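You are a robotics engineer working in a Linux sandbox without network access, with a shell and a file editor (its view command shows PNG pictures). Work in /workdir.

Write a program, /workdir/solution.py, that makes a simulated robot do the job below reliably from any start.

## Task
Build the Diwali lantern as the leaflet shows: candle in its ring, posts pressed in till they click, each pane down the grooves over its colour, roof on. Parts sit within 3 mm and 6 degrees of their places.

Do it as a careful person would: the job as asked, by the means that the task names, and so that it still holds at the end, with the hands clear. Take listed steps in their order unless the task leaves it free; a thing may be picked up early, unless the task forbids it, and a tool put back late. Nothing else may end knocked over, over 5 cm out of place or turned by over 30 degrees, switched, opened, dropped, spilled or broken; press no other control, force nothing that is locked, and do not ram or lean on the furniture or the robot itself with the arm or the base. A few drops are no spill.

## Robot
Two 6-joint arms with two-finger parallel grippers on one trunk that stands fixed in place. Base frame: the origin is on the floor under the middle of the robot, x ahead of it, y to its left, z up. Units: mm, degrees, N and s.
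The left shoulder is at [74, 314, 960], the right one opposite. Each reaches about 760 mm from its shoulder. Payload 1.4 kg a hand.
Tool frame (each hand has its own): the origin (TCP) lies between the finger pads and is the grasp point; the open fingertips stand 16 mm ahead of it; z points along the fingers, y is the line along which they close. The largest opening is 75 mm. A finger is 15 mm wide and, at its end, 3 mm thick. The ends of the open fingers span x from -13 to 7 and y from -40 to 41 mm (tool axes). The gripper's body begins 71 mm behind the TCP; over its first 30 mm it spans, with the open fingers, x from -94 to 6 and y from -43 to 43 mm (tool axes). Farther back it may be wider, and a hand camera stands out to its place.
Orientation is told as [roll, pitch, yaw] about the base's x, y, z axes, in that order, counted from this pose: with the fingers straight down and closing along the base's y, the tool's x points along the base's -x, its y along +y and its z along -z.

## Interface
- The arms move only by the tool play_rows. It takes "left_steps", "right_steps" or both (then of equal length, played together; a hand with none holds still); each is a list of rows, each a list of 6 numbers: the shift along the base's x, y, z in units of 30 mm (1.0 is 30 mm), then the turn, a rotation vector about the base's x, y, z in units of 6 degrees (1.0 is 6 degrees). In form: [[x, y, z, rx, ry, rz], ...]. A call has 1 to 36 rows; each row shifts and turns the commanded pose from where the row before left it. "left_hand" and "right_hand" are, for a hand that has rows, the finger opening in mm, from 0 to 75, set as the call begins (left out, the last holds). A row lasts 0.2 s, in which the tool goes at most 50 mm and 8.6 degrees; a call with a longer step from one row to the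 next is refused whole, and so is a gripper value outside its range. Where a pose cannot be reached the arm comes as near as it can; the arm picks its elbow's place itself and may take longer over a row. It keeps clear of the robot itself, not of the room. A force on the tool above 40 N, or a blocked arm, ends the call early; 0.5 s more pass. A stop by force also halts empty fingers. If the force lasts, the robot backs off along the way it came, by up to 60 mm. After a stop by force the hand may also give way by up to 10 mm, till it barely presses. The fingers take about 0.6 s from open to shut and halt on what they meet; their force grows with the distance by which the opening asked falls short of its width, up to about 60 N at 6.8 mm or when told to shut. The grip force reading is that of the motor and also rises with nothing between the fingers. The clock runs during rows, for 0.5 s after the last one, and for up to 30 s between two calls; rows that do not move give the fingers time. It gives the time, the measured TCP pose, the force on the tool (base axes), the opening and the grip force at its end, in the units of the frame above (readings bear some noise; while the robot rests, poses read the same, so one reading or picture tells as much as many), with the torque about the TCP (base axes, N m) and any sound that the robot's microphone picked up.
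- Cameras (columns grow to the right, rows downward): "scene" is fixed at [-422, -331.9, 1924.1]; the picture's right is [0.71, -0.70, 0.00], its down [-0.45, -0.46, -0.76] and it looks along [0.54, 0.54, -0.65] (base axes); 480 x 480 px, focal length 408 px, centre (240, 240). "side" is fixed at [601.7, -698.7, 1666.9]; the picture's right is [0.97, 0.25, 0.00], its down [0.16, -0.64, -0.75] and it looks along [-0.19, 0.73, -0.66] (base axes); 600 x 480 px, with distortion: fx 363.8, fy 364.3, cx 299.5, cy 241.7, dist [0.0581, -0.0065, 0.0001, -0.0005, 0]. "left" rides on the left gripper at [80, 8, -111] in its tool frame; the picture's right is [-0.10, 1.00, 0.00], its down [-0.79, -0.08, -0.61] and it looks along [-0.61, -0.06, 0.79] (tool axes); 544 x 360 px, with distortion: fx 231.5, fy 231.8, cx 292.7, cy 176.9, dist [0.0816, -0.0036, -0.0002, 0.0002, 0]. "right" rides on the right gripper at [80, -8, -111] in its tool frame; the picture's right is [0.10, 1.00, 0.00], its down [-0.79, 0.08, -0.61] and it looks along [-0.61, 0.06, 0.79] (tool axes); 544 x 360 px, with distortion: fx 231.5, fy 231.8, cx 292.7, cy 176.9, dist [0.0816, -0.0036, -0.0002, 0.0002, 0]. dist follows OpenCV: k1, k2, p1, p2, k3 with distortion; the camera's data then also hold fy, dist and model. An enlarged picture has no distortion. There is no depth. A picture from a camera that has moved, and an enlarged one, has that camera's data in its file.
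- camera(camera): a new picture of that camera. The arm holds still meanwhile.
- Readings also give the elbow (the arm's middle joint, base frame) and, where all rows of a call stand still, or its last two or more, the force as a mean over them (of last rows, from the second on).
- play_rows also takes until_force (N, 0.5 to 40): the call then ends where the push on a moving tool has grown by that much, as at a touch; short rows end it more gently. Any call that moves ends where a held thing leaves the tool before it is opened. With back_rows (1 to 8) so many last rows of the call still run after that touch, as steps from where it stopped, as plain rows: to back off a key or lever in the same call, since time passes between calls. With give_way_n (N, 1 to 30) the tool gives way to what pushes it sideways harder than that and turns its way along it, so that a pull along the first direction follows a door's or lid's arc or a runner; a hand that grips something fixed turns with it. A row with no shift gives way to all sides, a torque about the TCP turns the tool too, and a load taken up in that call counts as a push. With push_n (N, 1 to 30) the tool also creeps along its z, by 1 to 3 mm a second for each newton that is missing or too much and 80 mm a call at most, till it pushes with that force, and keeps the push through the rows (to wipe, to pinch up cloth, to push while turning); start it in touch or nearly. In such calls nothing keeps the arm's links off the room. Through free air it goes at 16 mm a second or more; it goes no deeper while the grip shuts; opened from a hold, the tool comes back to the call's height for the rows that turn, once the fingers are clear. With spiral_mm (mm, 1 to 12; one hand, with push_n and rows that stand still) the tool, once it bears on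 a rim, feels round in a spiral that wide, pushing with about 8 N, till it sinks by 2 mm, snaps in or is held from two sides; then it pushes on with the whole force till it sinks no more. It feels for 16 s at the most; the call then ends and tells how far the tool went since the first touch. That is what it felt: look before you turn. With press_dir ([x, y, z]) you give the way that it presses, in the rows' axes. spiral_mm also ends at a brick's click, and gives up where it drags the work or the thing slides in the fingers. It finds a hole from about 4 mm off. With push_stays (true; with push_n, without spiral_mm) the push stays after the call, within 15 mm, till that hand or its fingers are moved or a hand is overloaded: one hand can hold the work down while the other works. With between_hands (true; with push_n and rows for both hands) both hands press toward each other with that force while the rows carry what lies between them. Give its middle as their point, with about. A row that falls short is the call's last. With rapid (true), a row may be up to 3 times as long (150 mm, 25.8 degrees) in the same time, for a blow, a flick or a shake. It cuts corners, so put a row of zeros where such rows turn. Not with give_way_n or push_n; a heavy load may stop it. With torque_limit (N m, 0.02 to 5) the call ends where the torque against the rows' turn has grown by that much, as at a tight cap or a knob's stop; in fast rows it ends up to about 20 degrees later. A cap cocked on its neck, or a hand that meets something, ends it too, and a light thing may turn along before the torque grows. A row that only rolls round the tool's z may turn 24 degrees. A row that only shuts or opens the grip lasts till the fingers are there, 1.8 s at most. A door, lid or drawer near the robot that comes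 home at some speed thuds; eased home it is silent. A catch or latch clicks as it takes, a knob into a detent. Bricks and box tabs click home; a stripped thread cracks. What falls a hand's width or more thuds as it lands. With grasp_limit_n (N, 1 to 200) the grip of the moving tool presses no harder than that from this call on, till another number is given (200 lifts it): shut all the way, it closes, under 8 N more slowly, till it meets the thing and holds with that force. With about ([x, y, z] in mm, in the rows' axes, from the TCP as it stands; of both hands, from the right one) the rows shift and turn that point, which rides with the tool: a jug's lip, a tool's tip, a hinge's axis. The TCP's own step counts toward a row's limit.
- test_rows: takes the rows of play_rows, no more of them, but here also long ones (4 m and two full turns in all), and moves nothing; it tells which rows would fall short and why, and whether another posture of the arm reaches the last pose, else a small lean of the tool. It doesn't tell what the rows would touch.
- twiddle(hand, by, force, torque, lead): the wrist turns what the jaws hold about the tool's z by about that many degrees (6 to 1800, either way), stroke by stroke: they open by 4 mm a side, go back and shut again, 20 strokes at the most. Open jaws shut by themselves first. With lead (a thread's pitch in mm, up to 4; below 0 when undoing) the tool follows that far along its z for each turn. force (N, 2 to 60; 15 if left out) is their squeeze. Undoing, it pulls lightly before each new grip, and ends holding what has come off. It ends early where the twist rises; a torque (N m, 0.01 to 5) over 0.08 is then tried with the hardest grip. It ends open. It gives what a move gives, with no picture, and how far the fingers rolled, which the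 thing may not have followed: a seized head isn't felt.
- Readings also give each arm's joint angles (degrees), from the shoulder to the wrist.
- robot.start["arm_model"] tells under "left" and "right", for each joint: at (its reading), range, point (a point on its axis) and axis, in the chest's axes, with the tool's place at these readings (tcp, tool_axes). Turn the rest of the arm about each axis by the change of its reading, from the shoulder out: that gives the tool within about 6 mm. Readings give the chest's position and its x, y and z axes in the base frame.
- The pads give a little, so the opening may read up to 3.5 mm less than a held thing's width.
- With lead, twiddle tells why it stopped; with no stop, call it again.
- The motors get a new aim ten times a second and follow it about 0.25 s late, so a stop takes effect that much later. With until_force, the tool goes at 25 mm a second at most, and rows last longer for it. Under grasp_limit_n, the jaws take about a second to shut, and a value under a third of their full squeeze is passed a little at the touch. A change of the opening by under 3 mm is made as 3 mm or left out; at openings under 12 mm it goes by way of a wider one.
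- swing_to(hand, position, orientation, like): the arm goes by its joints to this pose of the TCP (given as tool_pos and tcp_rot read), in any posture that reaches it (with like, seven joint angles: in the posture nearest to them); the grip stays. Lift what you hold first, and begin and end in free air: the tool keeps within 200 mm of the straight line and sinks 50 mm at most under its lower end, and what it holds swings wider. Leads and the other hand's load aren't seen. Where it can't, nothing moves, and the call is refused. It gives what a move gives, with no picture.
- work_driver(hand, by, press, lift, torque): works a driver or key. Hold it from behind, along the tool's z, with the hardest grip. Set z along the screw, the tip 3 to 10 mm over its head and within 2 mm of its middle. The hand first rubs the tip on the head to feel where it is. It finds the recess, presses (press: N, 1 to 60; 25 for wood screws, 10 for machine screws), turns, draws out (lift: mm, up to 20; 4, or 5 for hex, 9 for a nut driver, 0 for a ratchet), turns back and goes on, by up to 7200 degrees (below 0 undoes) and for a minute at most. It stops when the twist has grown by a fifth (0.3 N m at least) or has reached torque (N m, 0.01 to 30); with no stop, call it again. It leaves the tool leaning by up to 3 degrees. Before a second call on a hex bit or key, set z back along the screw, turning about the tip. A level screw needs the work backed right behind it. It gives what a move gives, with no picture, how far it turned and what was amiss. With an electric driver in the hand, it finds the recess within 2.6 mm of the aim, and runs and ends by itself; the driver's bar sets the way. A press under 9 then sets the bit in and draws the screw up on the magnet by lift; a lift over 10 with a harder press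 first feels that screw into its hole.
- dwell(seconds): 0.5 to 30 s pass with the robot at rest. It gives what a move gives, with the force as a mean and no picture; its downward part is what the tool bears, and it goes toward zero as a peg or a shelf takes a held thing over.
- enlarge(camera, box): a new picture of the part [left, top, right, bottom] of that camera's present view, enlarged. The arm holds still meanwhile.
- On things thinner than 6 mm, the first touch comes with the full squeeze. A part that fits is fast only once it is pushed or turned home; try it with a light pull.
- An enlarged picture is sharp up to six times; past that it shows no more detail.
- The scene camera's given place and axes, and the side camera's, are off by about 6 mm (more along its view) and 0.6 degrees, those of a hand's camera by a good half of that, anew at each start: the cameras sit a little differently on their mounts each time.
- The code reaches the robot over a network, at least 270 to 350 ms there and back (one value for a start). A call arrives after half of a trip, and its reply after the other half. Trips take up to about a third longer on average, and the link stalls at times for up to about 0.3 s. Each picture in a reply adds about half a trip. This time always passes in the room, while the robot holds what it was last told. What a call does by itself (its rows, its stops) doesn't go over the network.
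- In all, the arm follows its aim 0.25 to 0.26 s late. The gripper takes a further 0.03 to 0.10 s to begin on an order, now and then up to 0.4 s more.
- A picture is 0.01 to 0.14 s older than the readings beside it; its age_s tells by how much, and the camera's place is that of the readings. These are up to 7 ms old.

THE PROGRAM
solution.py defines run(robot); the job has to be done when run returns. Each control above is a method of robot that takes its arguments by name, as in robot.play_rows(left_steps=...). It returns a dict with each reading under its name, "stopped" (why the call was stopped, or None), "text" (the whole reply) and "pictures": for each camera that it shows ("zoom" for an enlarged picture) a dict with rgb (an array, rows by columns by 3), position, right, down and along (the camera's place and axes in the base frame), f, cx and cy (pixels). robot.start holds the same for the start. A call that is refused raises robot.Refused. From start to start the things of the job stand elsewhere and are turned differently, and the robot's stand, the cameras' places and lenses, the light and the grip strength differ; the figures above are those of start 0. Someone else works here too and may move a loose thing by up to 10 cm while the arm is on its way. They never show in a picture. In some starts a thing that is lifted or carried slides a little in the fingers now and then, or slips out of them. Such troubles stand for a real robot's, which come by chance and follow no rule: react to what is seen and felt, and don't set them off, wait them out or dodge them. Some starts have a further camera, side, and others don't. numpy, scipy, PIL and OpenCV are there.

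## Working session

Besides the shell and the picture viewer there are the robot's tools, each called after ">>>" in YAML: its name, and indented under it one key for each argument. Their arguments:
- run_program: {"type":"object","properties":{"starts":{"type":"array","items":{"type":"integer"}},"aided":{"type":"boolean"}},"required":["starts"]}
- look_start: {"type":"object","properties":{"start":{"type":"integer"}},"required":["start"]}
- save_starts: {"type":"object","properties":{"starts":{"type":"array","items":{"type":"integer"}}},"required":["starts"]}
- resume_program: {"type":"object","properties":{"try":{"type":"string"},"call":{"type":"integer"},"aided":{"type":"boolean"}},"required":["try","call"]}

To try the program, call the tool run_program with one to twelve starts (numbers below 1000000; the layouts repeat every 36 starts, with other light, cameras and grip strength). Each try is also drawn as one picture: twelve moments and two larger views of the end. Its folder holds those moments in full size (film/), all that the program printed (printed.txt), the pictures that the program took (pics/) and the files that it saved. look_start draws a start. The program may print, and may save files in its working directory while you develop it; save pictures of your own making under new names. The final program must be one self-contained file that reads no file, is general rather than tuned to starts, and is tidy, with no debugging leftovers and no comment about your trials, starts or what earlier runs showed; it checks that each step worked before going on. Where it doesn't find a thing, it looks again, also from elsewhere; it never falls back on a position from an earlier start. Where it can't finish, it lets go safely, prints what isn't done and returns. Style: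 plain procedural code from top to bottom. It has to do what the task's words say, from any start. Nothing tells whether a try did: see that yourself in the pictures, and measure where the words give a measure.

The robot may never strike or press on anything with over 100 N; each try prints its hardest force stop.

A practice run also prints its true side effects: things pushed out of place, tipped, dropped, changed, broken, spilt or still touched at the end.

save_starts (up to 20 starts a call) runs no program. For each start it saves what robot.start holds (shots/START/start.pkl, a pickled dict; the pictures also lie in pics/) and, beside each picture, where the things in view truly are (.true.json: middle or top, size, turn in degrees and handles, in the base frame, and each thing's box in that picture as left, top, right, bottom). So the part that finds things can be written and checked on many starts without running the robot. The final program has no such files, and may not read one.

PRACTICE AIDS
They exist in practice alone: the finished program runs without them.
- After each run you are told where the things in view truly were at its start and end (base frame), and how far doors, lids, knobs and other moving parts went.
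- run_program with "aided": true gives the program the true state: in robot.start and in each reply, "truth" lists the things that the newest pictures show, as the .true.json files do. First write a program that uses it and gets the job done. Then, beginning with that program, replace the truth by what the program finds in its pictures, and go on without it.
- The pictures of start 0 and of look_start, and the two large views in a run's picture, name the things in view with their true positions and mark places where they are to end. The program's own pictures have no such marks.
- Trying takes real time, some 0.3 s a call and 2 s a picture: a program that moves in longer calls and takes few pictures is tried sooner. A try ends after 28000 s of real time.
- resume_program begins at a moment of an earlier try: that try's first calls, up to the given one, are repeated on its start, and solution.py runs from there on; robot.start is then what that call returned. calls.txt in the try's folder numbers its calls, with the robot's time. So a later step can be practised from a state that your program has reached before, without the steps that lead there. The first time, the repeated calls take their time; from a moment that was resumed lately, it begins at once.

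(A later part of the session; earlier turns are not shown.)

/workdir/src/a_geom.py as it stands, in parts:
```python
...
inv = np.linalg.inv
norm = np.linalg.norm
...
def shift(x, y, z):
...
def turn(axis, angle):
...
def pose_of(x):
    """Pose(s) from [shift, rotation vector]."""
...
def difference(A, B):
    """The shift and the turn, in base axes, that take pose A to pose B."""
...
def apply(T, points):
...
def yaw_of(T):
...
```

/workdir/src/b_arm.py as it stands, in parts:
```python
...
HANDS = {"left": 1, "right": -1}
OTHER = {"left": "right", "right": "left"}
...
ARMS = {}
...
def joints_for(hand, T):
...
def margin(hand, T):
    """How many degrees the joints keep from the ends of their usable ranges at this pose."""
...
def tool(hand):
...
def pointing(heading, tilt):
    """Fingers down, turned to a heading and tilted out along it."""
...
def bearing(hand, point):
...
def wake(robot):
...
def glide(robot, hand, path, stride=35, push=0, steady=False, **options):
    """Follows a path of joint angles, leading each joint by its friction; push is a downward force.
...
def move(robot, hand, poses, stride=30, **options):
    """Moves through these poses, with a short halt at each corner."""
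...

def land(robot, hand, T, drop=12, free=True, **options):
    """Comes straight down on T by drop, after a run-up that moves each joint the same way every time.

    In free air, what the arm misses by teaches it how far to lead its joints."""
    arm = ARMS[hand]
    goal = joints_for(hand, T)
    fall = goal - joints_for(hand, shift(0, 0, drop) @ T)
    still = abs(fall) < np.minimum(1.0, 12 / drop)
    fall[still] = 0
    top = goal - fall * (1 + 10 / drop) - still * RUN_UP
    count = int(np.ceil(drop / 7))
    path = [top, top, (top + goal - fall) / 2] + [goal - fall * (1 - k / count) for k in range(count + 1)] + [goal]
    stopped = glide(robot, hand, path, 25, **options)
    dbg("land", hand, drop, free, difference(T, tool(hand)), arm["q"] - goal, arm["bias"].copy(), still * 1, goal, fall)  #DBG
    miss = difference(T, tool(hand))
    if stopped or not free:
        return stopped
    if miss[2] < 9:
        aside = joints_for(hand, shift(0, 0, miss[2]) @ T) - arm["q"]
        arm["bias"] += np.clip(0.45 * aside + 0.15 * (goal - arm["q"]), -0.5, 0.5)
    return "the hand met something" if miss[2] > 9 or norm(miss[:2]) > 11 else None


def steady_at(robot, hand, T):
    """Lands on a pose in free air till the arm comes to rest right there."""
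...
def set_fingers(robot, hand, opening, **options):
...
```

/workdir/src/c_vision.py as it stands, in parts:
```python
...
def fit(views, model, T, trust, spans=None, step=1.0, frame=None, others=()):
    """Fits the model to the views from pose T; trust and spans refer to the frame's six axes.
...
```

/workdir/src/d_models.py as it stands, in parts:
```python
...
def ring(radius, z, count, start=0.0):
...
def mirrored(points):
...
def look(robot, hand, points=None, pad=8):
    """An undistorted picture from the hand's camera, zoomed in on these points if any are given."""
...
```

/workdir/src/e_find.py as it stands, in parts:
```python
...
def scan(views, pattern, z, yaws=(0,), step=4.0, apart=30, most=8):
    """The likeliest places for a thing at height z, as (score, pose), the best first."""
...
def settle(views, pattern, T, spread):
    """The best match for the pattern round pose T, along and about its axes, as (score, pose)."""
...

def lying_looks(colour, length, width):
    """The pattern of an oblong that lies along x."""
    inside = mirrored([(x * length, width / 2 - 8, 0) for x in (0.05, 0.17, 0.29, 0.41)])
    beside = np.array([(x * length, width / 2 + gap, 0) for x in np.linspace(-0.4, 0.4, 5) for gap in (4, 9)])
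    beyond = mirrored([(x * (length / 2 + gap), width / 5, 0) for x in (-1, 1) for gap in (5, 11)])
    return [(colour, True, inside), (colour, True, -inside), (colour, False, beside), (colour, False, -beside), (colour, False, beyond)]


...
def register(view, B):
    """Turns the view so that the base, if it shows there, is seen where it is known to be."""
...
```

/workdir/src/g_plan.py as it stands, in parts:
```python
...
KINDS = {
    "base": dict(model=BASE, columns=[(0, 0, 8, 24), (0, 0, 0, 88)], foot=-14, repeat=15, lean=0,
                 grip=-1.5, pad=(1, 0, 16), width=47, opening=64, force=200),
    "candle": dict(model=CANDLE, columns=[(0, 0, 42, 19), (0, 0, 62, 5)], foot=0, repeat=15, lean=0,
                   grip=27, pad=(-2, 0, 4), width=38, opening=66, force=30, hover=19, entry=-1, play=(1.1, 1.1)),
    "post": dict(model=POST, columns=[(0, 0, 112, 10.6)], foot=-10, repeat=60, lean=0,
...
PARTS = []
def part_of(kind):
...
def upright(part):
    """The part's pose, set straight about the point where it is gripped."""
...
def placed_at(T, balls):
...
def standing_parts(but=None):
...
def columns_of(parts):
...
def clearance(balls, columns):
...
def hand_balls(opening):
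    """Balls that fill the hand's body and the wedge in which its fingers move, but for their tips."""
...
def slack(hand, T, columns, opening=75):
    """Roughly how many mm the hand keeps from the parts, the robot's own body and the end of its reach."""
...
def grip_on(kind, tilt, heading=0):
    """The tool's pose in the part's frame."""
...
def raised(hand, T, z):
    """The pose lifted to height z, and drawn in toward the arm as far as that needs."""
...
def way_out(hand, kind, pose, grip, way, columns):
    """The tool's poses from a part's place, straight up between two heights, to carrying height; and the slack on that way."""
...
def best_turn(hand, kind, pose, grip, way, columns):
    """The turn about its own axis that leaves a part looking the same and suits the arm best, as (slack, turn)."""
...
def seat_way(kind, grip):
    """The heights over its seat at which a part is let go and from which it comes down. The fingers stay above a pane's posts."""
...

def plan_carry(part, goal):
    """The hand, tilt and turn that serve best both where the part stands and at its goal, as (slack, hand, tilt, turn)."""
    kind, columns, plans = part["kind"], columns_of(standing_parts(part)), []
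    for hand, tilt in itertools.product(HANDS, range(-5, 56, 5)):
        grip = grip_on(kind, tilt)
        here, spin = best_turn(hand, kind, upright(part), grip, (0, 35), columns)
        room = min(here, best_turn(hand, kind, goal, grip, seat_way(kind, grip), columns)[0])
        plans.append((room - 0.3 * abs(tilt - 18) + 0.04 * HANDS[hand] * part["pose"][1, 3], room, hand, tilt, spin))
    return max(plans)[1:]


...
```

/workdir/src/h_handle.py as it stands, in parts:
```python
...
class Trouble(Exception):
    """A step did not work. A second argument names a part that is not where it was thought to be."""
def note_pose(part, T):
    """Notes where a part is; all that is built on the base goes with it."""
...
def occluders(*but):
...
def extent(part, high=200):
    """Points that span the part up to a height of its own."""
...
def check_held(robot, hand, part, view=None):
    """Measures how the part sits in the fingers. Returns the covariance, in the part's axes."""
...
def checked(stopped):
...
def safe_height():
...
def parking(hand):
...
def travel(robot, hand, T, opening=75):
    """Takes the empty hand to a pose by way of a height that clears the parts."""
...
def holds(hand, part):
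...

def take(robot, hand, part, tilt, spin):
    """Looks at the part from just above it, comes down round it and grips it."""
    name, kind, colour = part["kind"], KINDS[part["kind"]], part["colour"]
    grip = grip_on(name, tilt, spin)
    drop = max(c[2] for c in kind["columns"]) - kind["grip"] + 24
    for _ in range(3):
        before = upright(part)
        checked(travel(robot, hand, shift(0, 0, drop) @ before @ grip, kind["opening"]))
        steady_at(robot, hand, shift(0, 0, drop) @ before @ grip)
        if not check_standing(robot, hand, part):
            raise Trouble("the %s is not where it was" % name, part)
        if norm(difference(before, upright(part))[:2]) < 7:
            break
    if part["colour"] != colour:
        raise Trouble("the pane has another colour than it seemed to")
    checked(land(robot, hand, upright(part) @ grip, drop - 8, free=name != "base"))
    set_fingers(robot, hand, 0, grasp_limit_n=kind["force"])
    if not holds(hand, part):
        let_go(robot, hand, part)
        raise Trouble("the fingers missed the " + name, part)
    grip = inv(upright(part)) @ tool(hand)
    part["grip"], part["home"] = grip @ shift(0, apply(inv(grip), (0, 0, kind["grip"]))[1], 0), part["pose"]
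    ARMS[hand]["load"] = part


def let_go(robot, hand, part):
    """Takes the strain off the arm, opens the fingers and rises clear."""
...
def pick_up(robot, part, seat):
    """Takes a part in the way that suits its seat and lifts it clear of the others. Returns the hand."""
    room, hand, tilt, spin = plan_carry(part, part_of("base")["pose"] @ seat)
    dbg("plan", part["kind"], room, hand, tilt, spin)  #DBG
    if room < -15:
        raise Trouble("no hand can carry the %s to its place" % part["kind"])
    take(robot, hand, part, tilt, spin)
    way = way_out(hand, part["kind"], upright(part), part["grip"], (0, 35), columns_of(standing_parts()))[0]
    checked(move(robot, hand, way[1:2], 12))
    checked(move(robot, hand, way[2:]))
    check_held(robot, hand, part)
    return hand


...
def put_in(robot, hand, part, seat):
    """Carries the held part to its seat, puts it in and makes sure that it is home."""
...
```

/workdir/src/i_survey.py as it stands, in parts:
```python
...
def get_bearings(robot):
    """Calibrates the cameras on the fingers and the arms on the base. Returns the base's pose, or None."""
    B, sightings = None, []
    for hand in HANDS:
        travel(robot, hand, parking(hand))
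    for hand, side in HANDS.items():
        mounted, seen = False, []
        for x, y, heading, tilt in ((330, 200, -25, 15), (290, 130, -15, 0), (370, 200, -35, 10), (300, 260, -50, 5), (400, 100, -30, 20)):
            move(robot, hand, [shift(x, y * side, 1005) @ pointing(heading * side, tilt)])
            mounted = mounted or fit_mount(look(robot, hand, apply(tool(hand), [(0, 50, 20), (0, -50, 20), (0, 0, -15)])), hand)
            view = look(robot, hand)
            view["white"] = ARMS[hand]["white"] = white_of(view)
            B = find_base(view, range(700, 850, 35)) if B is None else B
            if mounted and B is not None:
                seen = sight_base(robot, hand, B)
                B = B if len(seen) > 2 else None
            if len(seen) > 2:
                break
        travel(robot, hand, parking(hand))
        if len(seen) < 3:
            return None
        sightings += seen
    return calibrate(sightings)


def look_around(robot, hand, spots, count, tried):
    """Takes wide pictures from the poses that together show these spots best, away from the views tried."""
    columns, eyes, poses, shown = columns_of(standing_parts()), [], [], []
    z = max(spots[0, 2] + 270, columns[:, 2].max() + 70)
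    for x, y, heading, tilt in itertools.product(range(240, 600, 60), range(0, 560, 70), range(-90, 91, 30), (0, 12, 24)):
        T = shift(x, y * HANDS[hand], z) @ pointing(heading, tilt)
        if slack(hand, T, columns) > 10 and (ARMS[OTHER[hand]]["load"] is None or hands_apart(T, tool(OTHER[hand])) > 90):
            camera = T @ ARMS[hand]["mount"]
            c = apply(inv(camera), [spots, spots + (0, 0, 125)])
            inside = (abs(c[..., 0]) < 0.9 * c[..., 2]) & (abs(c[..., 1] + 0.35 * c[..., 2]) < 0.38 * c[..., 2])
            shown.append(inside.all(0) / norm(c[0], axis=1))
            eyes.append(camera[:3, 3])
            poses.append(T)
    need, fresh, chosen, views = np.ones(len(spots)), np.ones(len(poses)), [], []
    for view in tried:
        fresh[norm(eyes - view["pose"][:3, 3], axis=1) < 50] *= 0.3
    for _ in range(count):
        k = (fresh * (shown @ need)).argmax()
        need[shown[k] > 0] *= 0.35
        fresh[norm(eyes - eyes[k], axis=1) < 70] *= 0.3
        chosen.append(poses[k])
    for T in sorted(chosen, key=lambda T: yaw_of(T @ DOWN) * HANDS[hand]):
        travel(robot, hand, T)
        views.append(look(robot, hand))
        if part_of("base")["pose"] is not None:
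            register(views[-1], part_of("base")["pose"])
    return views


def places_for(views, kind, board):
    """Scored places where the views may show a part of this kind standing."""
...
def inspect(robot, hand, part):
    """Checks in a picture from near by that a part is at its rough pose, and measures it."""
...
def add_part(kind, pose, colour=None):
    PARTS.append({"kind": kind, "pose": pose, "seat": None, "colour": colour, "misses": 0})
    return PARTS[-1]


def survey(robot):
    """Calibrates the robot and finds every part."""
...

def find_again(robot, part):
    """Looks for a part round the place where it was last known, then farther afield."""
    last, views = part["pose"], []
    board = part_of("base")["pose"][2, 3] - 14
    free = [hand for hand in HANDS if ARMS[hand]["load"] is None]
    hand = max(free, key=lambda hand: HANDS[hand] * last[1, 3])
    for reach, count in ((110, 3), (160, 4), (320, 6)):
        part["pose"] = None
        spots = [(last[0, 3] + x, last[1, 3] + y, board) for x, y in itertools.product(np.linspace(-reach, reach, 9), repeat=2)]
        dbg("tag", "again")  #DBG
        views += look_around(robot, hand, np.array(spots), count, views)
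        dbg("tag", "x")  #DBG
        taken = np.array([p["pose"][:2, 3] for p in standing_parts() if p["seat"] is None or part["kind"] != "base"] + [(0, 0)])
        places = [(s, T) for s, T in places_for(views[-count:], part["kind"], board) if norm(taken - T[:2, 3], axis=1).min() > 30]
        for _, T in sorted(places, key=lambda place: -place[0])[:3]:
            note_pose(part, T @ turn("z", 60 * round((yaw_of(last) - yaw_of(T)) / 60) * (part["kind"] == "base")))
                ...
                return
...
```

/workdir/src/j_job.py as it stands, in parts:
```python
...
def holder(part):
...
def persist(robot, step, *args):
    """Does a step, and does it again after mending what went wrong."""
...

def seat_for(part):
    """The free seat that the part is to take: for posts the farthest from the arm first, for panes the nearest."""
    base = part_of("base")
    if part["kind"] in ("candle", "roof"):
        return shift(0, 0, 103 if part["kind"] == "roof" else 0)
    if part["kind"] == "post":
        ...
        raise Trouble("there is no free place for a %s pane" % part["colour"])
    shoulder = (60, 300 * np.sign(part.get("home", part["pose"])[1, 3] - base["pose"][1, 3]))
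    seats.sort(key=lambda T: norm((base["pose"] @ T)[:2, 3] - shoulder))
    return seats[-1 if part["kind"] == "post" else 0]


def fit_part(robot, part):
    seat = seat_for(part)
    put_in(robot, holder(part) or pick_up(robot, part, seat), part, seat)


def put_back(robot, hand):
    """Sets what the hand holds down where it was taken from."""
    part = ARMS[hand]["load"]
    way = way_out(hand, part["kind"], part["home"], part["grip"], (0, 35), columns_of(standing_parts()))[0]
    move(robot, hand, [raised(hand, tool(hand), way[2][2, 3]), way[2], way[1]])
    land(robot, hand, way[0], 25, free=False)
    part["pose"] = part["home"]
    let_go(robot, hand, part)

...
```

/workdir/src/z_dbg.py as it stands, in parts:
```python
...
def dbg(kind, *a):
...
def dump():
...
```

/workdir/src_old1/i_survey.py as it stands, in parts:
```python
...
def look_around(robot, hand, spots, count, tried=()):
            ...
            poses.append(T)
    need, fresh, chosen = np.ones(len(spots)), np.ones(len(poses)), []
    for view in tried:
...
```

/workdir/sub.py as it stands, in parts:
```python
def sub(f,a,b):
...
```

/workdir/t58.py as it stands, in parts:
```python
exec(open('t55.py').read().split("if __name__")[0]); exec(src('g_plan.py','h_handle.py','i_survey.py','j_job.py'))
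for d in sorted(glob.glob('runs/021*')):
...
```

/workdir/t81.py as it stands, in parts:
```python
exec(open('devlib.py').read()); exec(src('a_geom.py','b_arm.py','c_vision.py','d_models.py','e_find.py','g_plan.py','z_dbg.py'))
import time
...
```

```bash
cd /workdir; python - <<'E'
from sub import sub
sub('e_find.py','''def lying_looks(colour, length, width):
    """The pattern of an oblong that lies along x."""
    inside = mirrored([(x * length, width / 2 - 8, 0) for x in (0.05, 0.17, 0.29, 0.41)])
    beside = np.array([(x * length, width / 2 + gap, 0) for x in np.linspace(-0.4, 0.4, 5) for gap in (4, 9)])
    beyond = mirrored([(x * (length / 2 + gap), width / 5, 0) for x in (-1, 1) for gap in (5, 11)])
''','''def lying_looks(part, gap):
    """The pattern of a post or pane that lies along x, tried this far inside and outside its rim."""
    colour, length, width = ("brass", 116, 20) if part["kind"] == "post" else (part["colour"], 107, 56)
    inside = mirrored([(x * (length / 2 - gap), width / 2 - gap, 0) for x in (0.1, 0.3, 0.5, 0.7, 0.85, 1)])
    beside = np.array([(x * length, width / 2 + gap, 0) for x in np.linspace(-0.45, 0.45, 8)])
    beyond = mirrored([(x * (length / 2 + gap), y * width, 0) for x in (-1, 1) for y in (0.1, 0.35)])
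''')
sub('b_arm.py','''def land(robot''','''def swing(robot, hand, T):
    """Goes to a pose by turning each joint evenly."""
    return glide(robot, hand, np.linspace(ARMS[hand]["q"], joints_for(hand, T), 13)[1:], 40)


def land(robot''')
sub('h_handle.py','''def take(robot, hand, part, tilt, spin):''','''def grasp(robot, hand, part, pose):
    """Shuts the fingers on a part at this pose, which centres it between them. Says whether they hold it."""
    set_fingers(robot, hand, 0, grasp_limit_n=KINDS[part["kind"]]["force"])
    if holds(hand, part):
        grip = inv(pose) @ tool(hand)
        part["grip"] = grip @ shift(0, apply(inv(grip), (0, 0, grip[2, 3]))[1], 0)
        ARMS[hand]["load"] = part
    return holds(hand, part)


def take(robot, hand, part, tilt, spin):''')
sub('h_handle.py','''    set_fingers(robot, hand, 0, grasp_limit_n=kind["force"])
    if not holds(hand, part):
        let_go(robot, hand, part)
        raise Trouble("the fingers missed the " + name, part)
    grip = inv(upright(part)) @ tool(hand)
    part["grip"], part["home"] = grip @ shift(0, apply(inv(grip), (0, 0, kind["grip"]))[1], 0), part["pose"]
    ARMS[hand]["load"] = part
''','''    if not grasp(robot, hand, part, upright(part)):
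        let_go(robot, hand, part)
        raise Trouble("the fingers missed the " + name, part)
    part["home"], part["fallen"] = part["pose"], False
''')
sub('g_plan.py','''def plan_carry(part, goal):''','''def room_at(hand, kind, goal, grip, columns):
    """The slack with which this hand and grip can put a part in at its goal."""
    return best_turn(hand, kind, goal, grip, seat_way(kind, grip), columns)[0]


def plan_carry(part, goal):''')
sub('g_plan.py','''        room = min(here, best_turn(hand, kind, goal, grip, seat_way(kind, grip), columns)[0])''','''        room = min(here, room_at(hand, kind, goal, grip, columns))''')
sub('i_survey.py','''    """Takes wide pictures from the poses that together show these spots best, away from the views tried."""''','''    """Yields wide pictures from the poses that together show these spots best, away from the views tried."""''')
sub('i_survey.py','''chosen, views = np.ones(len(spots)), np.ones(len(poses)), [], []''','''chosen = np.ones(len(spots)), np.ones(len(poses)), []''')
sub('i_survey.py','''        views.append(look(robot, hand))
        if part_of("base")["pose"] is not None:
            register(views[-1], part_of("base")["pose"])
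    return views
''','''        view = look(robot, hand)
        if part_of("base")["pose"] is not None:
            register(view, part_of("base")["pose"])
        yield view
''')
sub('i_survey.py','''{"kind": kind, "pose": pose, "seat": None, "colour": colour, "misses": 0}''','''{"kind": kind, "pose": pose, "home": pose, "seat": None, "colour": colour, "misses": 0, "fallen": False}''')
s=open('src/i_survey.py').read(); a=s.index('def find_again')
open('src/i_survey.py','w').write(s[:a])
open('src/i_troubles.py','w').write('''# ---------------------------------------------------------------- parts that were moved or fell

MIDDLE = shift(0, 0, 54)
STANDS = {"post": [(0, 0, 0, 38)], "pane": [(0, y, 21, 10) for y in (-27, -9, 9, 27)]}


def locate(view, part, guess, spans):
    """Fits a post or pane in any position, whichever way round it is, as (share of its edges seen, pose)."""
    fits = []
    for end, roll in itertools.product((0, 180), (0, -20, 20)) if part["kind"] == "post" else [(0, 0)]:
        T = guess @ MIDDLE @ turn("x", end) @ turn("z", roll) @ inv(MIDDLE)
        for ranges, step in ((spans, 2.0), ([3, 2, 2, 2, 4, 8], 1.1)):
            T, share, _ = fit([view], KINDS[part["kind"]]["model"], T, [8, 5, 5, 5, 6, 10], ranges, step, guess @ MIDDLE, occluders(part))
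        fits.append((share, T))
    dbg("locate", part["kind"], view["id"], guess, max(fits, key=lambda result: result[0])[1], np.array([s for s, _ in fits]))  #DBG
    return max(fits, key=lambda result: result[0])


def spot_fallen(robot, hand, part, view):
    """Zooms in on whatever in a wide view might be this post or pane lying down. Returns the fits."""
    base, fits = part_of("base"), []
    bare = {key: value for key, value in view.items() if key != "maps"}
    bare["hand"] = view["hand"] + [(model, inv(view["pose"]) @ T) for model, T in occluders(part, base)]
    for score, T in scan([bare], lying_looks(part, 6), base["pose"][2, 3], range(0, 180, 12), 6.0, 30, 4):
        close = look(robot, hand, T[:3, 3] + ring(85, 0, 8))
        eye, free = apply(inv(T), close["pose"][:3, 3]), part["kind"] == "pane"
        T = T if free else T @ turn("x", np.degrees(np.arctan2(-eye[1], eye[2])))
        for gap, spread in ((5, [9, 9, 2 + 6 * free, 15 * free, 8, 8]), (2, [3, 3, 6 * free, 8 * free, 5, 3])):
            score, T = settle([close], lying_looks(part, gap), T, spread)
        if score > 0.3:
            fits.append(locate(close, part, T @ turn("y", 90) @ inv(MIDDLE), [10, 2, 7, 2, 8, 0]))
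    return fits


def find_again(robot, part):
    """Looks for a part, standing or lying, round the place where it was last known, then farther afield."""
    name, last, views = part["kind"], part["pose"], []
    board = part_of("base")["pose"][2, 3] - 14
    free = sorted((hand for hand in HANDS if ARMS[hand]["load"] is None), key=lambda hand: -HANDS[hand] * last[1, 3])
    for hand, reach, count in ((free[0], 110, 3), (free[0], 160, 4), (free[-1], 240, 5), (free[0], 320, 6)):
        part["pose"], fallen = None, []
        spots = [(last[0, 3] + x, last[1, 3] + y, board) for x, y in itertools.product(np.linspace(-reach, reach, 9), repeat=2)]
        for view in look_around(robot, hand, np.array(spots), count, views):
            views.append(view)
            fallen += spot_fallen(robot, hand, part, view) if name in STANDS else []
        taken = np.array([p["pose"][:2, 3] for p in standing_parts() if p["seat"] is None or name != "base"] + [(0, 0)])
        places = [(s, T) for s, T in places_for(views[-count:], name, board) if norm(taken - T[:2, 3], axis=1).min() > 30]
        for _, T in sorted(places, key=lambda place: -place[0])[:3]:
            note_pose(part, T @ turn("z", 60 * round((yaw_of(last) - yaw_of(T)) / 60) * (name == "base")))
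            if inspect(robot, hand, part):
                part["fallen"] = False
                return
        share, T = max(fallen + [(0, last)], key=lambda result: result[0])
        if share > 0.56:
            part["pose"], part["fallen"] = T, True
            return
    note_pose(part, last)
    raise Trouble("the %s was not found again" % name)


def cross_grip(kind, height, tilt, spin):
    """The tool's pose, in the frame of a post or pane, that holds it crosswise at this height."""
    return shift(0, 0, height) @ pointing(spin, tilt) @ shift(1, 0, -6 if kind == "post" else -12)


def grips_from_above(part):
    """Tool poses that take a lying post or pane near either end."""
    T = part["pose"]
    spin = np.degrees(np.arctan2(T[2, 1], T[2, 0])) if part["kind"] == "post" else 0
    poses = [T @ cross_grip(part["kind"], height, tilt, spin + side)
             for height, tilt, side in itertools.product((12, 24, 36, 72, 84, 96), (60, 75, 90, 105, 120, -60, -75, -90, -105, -120), (0, 180))]
    return [P for P in poses if P[2, 2] < -0.72]


def right_way_up(part):
    """A pane is the same from both ends: calls the end that is held its foot."""
    if part["kind"] == "pane" and part["grip"][2, 3] > 54:
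        part["grip"] = shift(0, 0, 107) @ turn("x", 180) @ part["grip"]


def take_fallen(robot, part):
    """Picks a lying post or pane up crosswise, where the fingertips have most room beside it."""
    name, plans = part["kind"], []
    opening = KINDS[name]["width"] + 15
    columns = np.vstack([columns_of(standing_parts(part))] + [placed_at(p["home"], STANDS[p["kind"]]) for p in PARTS if p["kind"] in STANDS])
    tips = [(x, y * (opening / 2 + 2), 12, 2) for x in (-6, 3) for y in (-1, 1)]
    for hand, T in itertools.product(HANDS, grips_from_above(part)):
        room = min(slack(hand, P, columns, opening) for P in (T, shift(0, 0, 45) @ T))
        aside = clearance(placed_at(shift(0, 0, -6) @ T, tips), columns)
        plans.append((min(room, 10) + min(aside, 6) - 12 * T[2, 2] - 2 * (apply(inv(part["pose"]), T[:3, 3])[2] > 54), room, hand, T))
    _, room, hand, T = max(plans, key=lambda plan: plan[0], default=(0, -99, None, None))
    dbg("plan", "fallen", room, hand, T, part["pose"])  #DBG
    if room < -15:
        raise Trouble("no hand can reach the fallen " + name)
    checked(travel(robot, hand, shift(0, 0, 45) @ T, opening))
    steady_at(robot, hand, shift(0, 0, 45) @ T)
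    share, pose = locate(look(robot, hand, extent(part), 20), part, part["pose"], [8, 8, 8, 3, 3, 0])
    part["pose"] = pose if share > 0.5 else part["pose"]
    T = min(grips_from_above(part), key=lambda P: norm(difference(T, P)))
    checked(land(robot, hand, T, 37, free=False))
    checked(glide(robot, hand, [joints_for(hand, T)] * 2, push=2))
    if not grasp(robot, hand, part, part["pose"]):
        let_go(robot, hand, part)
        raise Trouble("the fingers missed the fallen " + name, part)
    part["lay"] = tool(hand)[:3, 3]
    checked(move(robot, hand, [shift(0, 0, 45) @ T], 12))
    checked(move(robot, hand, [raised(hand, T, safe_height() + 70)]))


def fingers_apart(A, B):
    """How far two hands at these poses keep from each other, fingers included."""
    a, b = placed_at(A, hand_balls(75)), placed_at(B, hand_balls(75))
    return (norm(a[:, None, :3] - b[:, :3], axis=2) - a[:, 3:] - b[:, 3]).min()


def plan_hand_over(giver, part, goals):
    """The part's pose in the air, and the grip with which the other hand takes it there: upright, or else by its foot."""
    name, taker, columns, grips, plans = part["kind"], OTHER[giver], columns_of(standing_parts()), [], []
    spins = range(0, 360, KINDS[name]["repeat"])
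    if part["grip"][2, 3] < 54:
        for tilt in range(15, 50, 5):
            room = max(room_at(taker, name, goal, grip_on(name, tilt), columns) for goal in goals)
            grips += [(room, grip_on(name, tilt, spin)) for spin in spins]
    else:
        grips = [(15, cross_grip(name, 20, tilt, spin)) for tilt in (90, 110, -90, -70) for spin in spins]
    grips = [(min(room, fingers_apart(part["grip"], grip) - 15), grip) for room, grip in grips]
    grips = sorted(grips, key=lambda option: -option[0])[:10]
    for spin in Rotation.random(1500, random_state=0).as_rotvec(degrees=True):
        pose = pose_of(np.r_[400, 0, 1070, spin]) @ inv(MIDDLE)
        if margin(giver, pose @ part["grip"]) > 3:
            given = min(slack(giver, pose @ part["grip"] @ shift(0, 0, -back), columns) for back in (0, 50))
            for room, grip in [option for option in grips if margin(taker, pose @ option[1]) > 3]:
                taken = min(slack(taker, pose @ grip @ shift(0, 0, -back), columns) for back in (0, 60))
                plans.append((min(given, taken, 40) / 3 + min(room, given, taken), pose, grip))
    if not plans:
        raise Trouble("the hands cannot pass the " + name)
    dbg("plan", "pass", len(plans), *max(plans, key=lambda plan: plan[0]), part["grip"])  #DBG
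    return max(plans, key=lambda plan: plan[0])[1:]


def hand_over(robot, giver, part, goals):
    """Passes a part that is held crosswise to the other hand."""
    taker = OTHER[giver]
    part["pose"] = tool(giver) @ inv(part["grip"])
    share, pose = locate(look(robot, giver, extent(part), 20), part, part["pose"], [4, 4, 6, 4, 8, 0])
    part["grip"] = inv(pose) @ tool(giver) if share > 0.5 else part["grip"]
    right_way_up(part)
    pose, grip = plan_hand_over(giver, part, goals)
    travel(robot, taker, parking(taker))
    checked(swing(robot, giver, pose @ part["grip"]))
    part["pose"] = tool(giver) @ inv(part["grip"])
    swing(robot, taker, part["pose"] @ grip @ shift(0, 0, -60))
    share, pose = locate(look(robot, taker, extent(part), 25), part, part["pose"], [10, 10, 10, 4, 4, 0])
    as_planned = share > 0.45 and pose[:3, 2] @ part["pose"][:3, 2] > 0
    part["grip"] = inv(pose) @ tool(giver) if share > 0.45 else part["grip"]
    if as_planned:
        move(robot, taker, [pose @ grip @ shift(0, 0, -35), pose @ grip], 10)
        move(robot, taker, [shift(*difference(tool(taker), pose @ grip)[:3] * 0.7) @ pose @ grip], 10)
        dbg("meet", difference(pose @ grip, tool(taker)))  #DBG
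    passed = as_planned and grasp(robot, taker, part, pose)
    leaver, keeper = (giver, taker) if passed else (taker, giver)
    set_fingers(robot, leaver, 75)
    ARMS[leaver]["load"] = None
    move(robot, leaver, [tool(leaver) @ shift(0, 0, -50 * as_planned)], 12)
    swing(robot, leaver, parking(leaver))
    part["fallen"] = not (passed and part["grip"][2, 3] > 54)
    checked(swing(robot, keeper, shift(340, 130 * HANDS[keeper], 1020) @ pointing(-30 * HANDS[keeper], 25)))
    if not passed:
        raise Trouble("the other hand did not get hold of the " + part["kind"])


''')
sub('j_job.py','''def seat_for(part):
    """The free seat that the part is to take: for posts the farthest from the arm first, for panes the nearest."""''','''def seats_for(part):
    """The free seats that the part may take: for posts the farthest from the arm first, for panes the nearest."""''')
sub('j_job.py','''        return shift(0, 0, 103 if part["kind"] == "roof" else 0)''','''        return [shift(0, 0, 103 if part["kind"] == "roof" else 0)]''')
sub('j_job.py','''part.get("home", part["pose"])[1, 3]''','''part["home"][1, 3]''')
sub('j_job.py','''    seats.sort(key=lambda T: norm((base["pose"] @ T)[:2, 3] - shoulder))
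    return seats[-1 if part["kind"] == "post" else 0]
''','''    return sorted(seats, key=lambda T: norm((base["pose"] @ T)[:2, 3] - shoulder), reverse=part["kind"] == "post")
''')
sub('j_job.py','''    seat = seat_for(part)
    put_in(robot, holder(part) or pick_up(robot, part, seat), part, seat)
''','''    """Takes a part from wherever it is, gets it upright into a hand and puts it in."""
    seats, base = seats_for(part), part_of("base")
    if holder(part) is None and part["fallen"]:
        take_fallen(robot, part)
    elif holder(part) is None:
        pick_up(robot, part, seats[0])
    while part["fallen"]:
        hand_over(robot, holder(part), part, [base["pose"] @ seat for seat in seats])
    hand, columns = holder(part), columns_of(standing_parts())
    put_in(robot, hand, part, max(seats, key=lambda seat: min(room_at(hand, part["kind"], base["pose"] @ seat, part["grip"], columns), 0)))
''')
sub('j_job.py','''    way = way_out(hand, part["kind"], part["home"], part["grip"], (0, 35), columns_of(standing_parts()))[0]
    move(robot, hand, [raised(hand, tool(hand), way[2][2, 3]), way[2], way[1]])
    land(robot, hand, way[0], 25, free=False)
    part["pose"] = part["home"]
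''','''    T = shift(*part["lay"]) @ pointing(bearing(hand, part["lay"]), 0) if part["fallen"] else part["home"] @ part["grip"]
    high = safe_height() + 80
    move(robot, hand, [raised(hand, tool(hand), high), raised(hand, T, high), shift(0, 0, 35) @ T])
    land(robot, hand, T, 25, free=False)
    part["pose"] = T @ inv(part["grip"])
''')
sub('h_handle.py','''lifts it clear of the others. Returns the hand."""''','''lifts it clear of the others."""''')
sub('h_handle.py','''    check_held(robot, hand, part)
    return hand
''','''    check_held(robot, hand, part)
''')
E
cat > px3.py <<'E'
_pick_up = pick_up
RNG = []
def pick_up(robot, part, seat):
    _pick_up(robot, part, seat)
    hand, rng = holder(part), RNG[0]
    if part["kind"] in CHANCE and not part.get("dropped") and rng.random() < CHANCE[part["kind"]]:
        part["dropped"] = True
        T = tool(hand); s = rng.uniform(0, 0.5) * (rng.random() < .5); d = (part_of('base')['pose'] @ seat)[:2, 3] - T[:2, 3]
        move(robot, hand, [shift(*(d * s), -15) @ T])
        set_fingers(robot, hand, 75); print(part['kind'], 'let fall at', tool(hand)[:3, 3].round())
        raise Trouble('let fall')

CHANCE = {'post': 0.6, 'pane': 0.5}
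def run(robot):
    wake(robot)
    RNG.append(np.random.default_rng(int(abs(robot.start['left_tool_pos'][0]) * 10)))
    try:
        survey(robot)
        persist(robot, centre_base)
        for kind in ("candle", "post", "pane"):
            for part in sorted((p for p in PARTS if p["kind"] == kind), key=lambda p: p["pose"][0, 3] - 0.3 * p["pose"][1, 3]):
                try:
                    persist(robot, fit_part, part)
                    if part.get('dropped'): print('RECOVERED', kind)
                except Trouble as t:
                    print('FAILED', kind, t.args[0]); dbg('failed')
                    for hand in HANDS:
                        if ARMS[hand]['load'] is not None: put_back(robot, hand)
                    if kind == 'post': CHANCE['pane'] = 0; STOP.append(1)
                    part['pose'] = None
            if STOP: break
    finally:
        dump()
STOP = []
E
./mk.sh px3.py
```

```text
1739 solution.py
```

>>> run_program:
  starts: [3]

```text
start 3: the program ran to its end; ended at 894 s after 501 calls; force stops 0; side effects: none; picture: runs/035_start3/film.png
truly, at the start (base frame, mm): lantern base middle [320.0, 122.0, 764.0], turned -1.0 degrees; battery candle middle [285.0, 410.0, 784.0], turned 160.0 degrees; pink lantern pane middle [243.0, -88.0, 807.0], turned -90.0 degrees; yellow lantern pane middle [343.0, -88.0, 807.0], turned -90.0 degrees; green lantern pane middle [393.0, -88.0, 807.0], turned -90.0 degrees; pink lantern pane middle [443.0, -88.0, 807.0], turned -90.0 degrees; yellow lantern pane middle [493.0, -88.0, 807.0], turned -90.0 degrees; green lantern pane middle [293.0, -88.0, 807.0], turned -90.0 degrees; lantern roof middle [378.0, -296.0, 790.0], turned -104.0 degrees; lantern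 post middle [297.0, 247.0, 818.0], turned -90.0 degrees; lantern post middle [367.0, 247.0, 818.0], turned -90.0 degrees; lantern post middle [437.0, 247.0, 818.0], turned -90.0 degrees; lantern post middle [297.0, 307.0, 818.0], turned -90.0 degrees; lantern post middle [367.0, 307.0, 818.0], turned -90.0 degrees; lantern post middle [437.0, 307.0, 818.0], turned -90.0 degrees; cream parts board middle [367.0, 77.0, 759.0], turned -90.0 degrees
truly, at the end (base frame, mm): lantern base middle [344.0, 61.0, 764.0], turned -13.0 degrees; battery candle middle [344.0, 61.0, 798.0], turned 76.0 degrees; pink lantern pane middle [243.0, -88.0, 807.0], turned -90.0 degrees; yellow lantern pane middle [343.0, -88.0, 807.0], turned -90.0 degrees; green lantern pane middle [393.0, -88.0, 807.0], turned -90.0 degrees; pink lantern pane middle [443.0, -88.0, 807.0], turned -90.0 degrees; yellow lantern pane middle [493.0, -88.0, 807.0], turned -90.0 degrees; green lantern pane middle [293.0, -88.0, 807.0], turned -90.0 degrees; lantern roof middle [378.0, -296.0, 790.0], turned -104.0 degrees; lantern post middle [411.0, 82.0, 818.0], turned -14.0 degrees; lantern post middle [360.0, 130.0, 818.0], turned -14.0 degrees; lantern post middle [460.0, 251.0, 818.0], turned -89.0 degrees; lantern post middle [395.0, 13.0, 818.0], turned -13.0 degrees; lantern post middle [327.0, -7.0, 818.0], turned 107.0 degrees; lantern post middle [277.0, 41.0, 818.0], turned -13.0 degrees; lantern leaflet middle [635.0, 130.0, 878.0], turned -90.0 degrees
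post let fall at [329. 203. 983.]
Trying again: let fall
RECOVERED post
post let fall at [407. 288. 984.]
Trying again: let fall
RECOVERED post
post let fall at [426. 254. 981.]
Trying again: let fall
FAILED post the post was not found again
```

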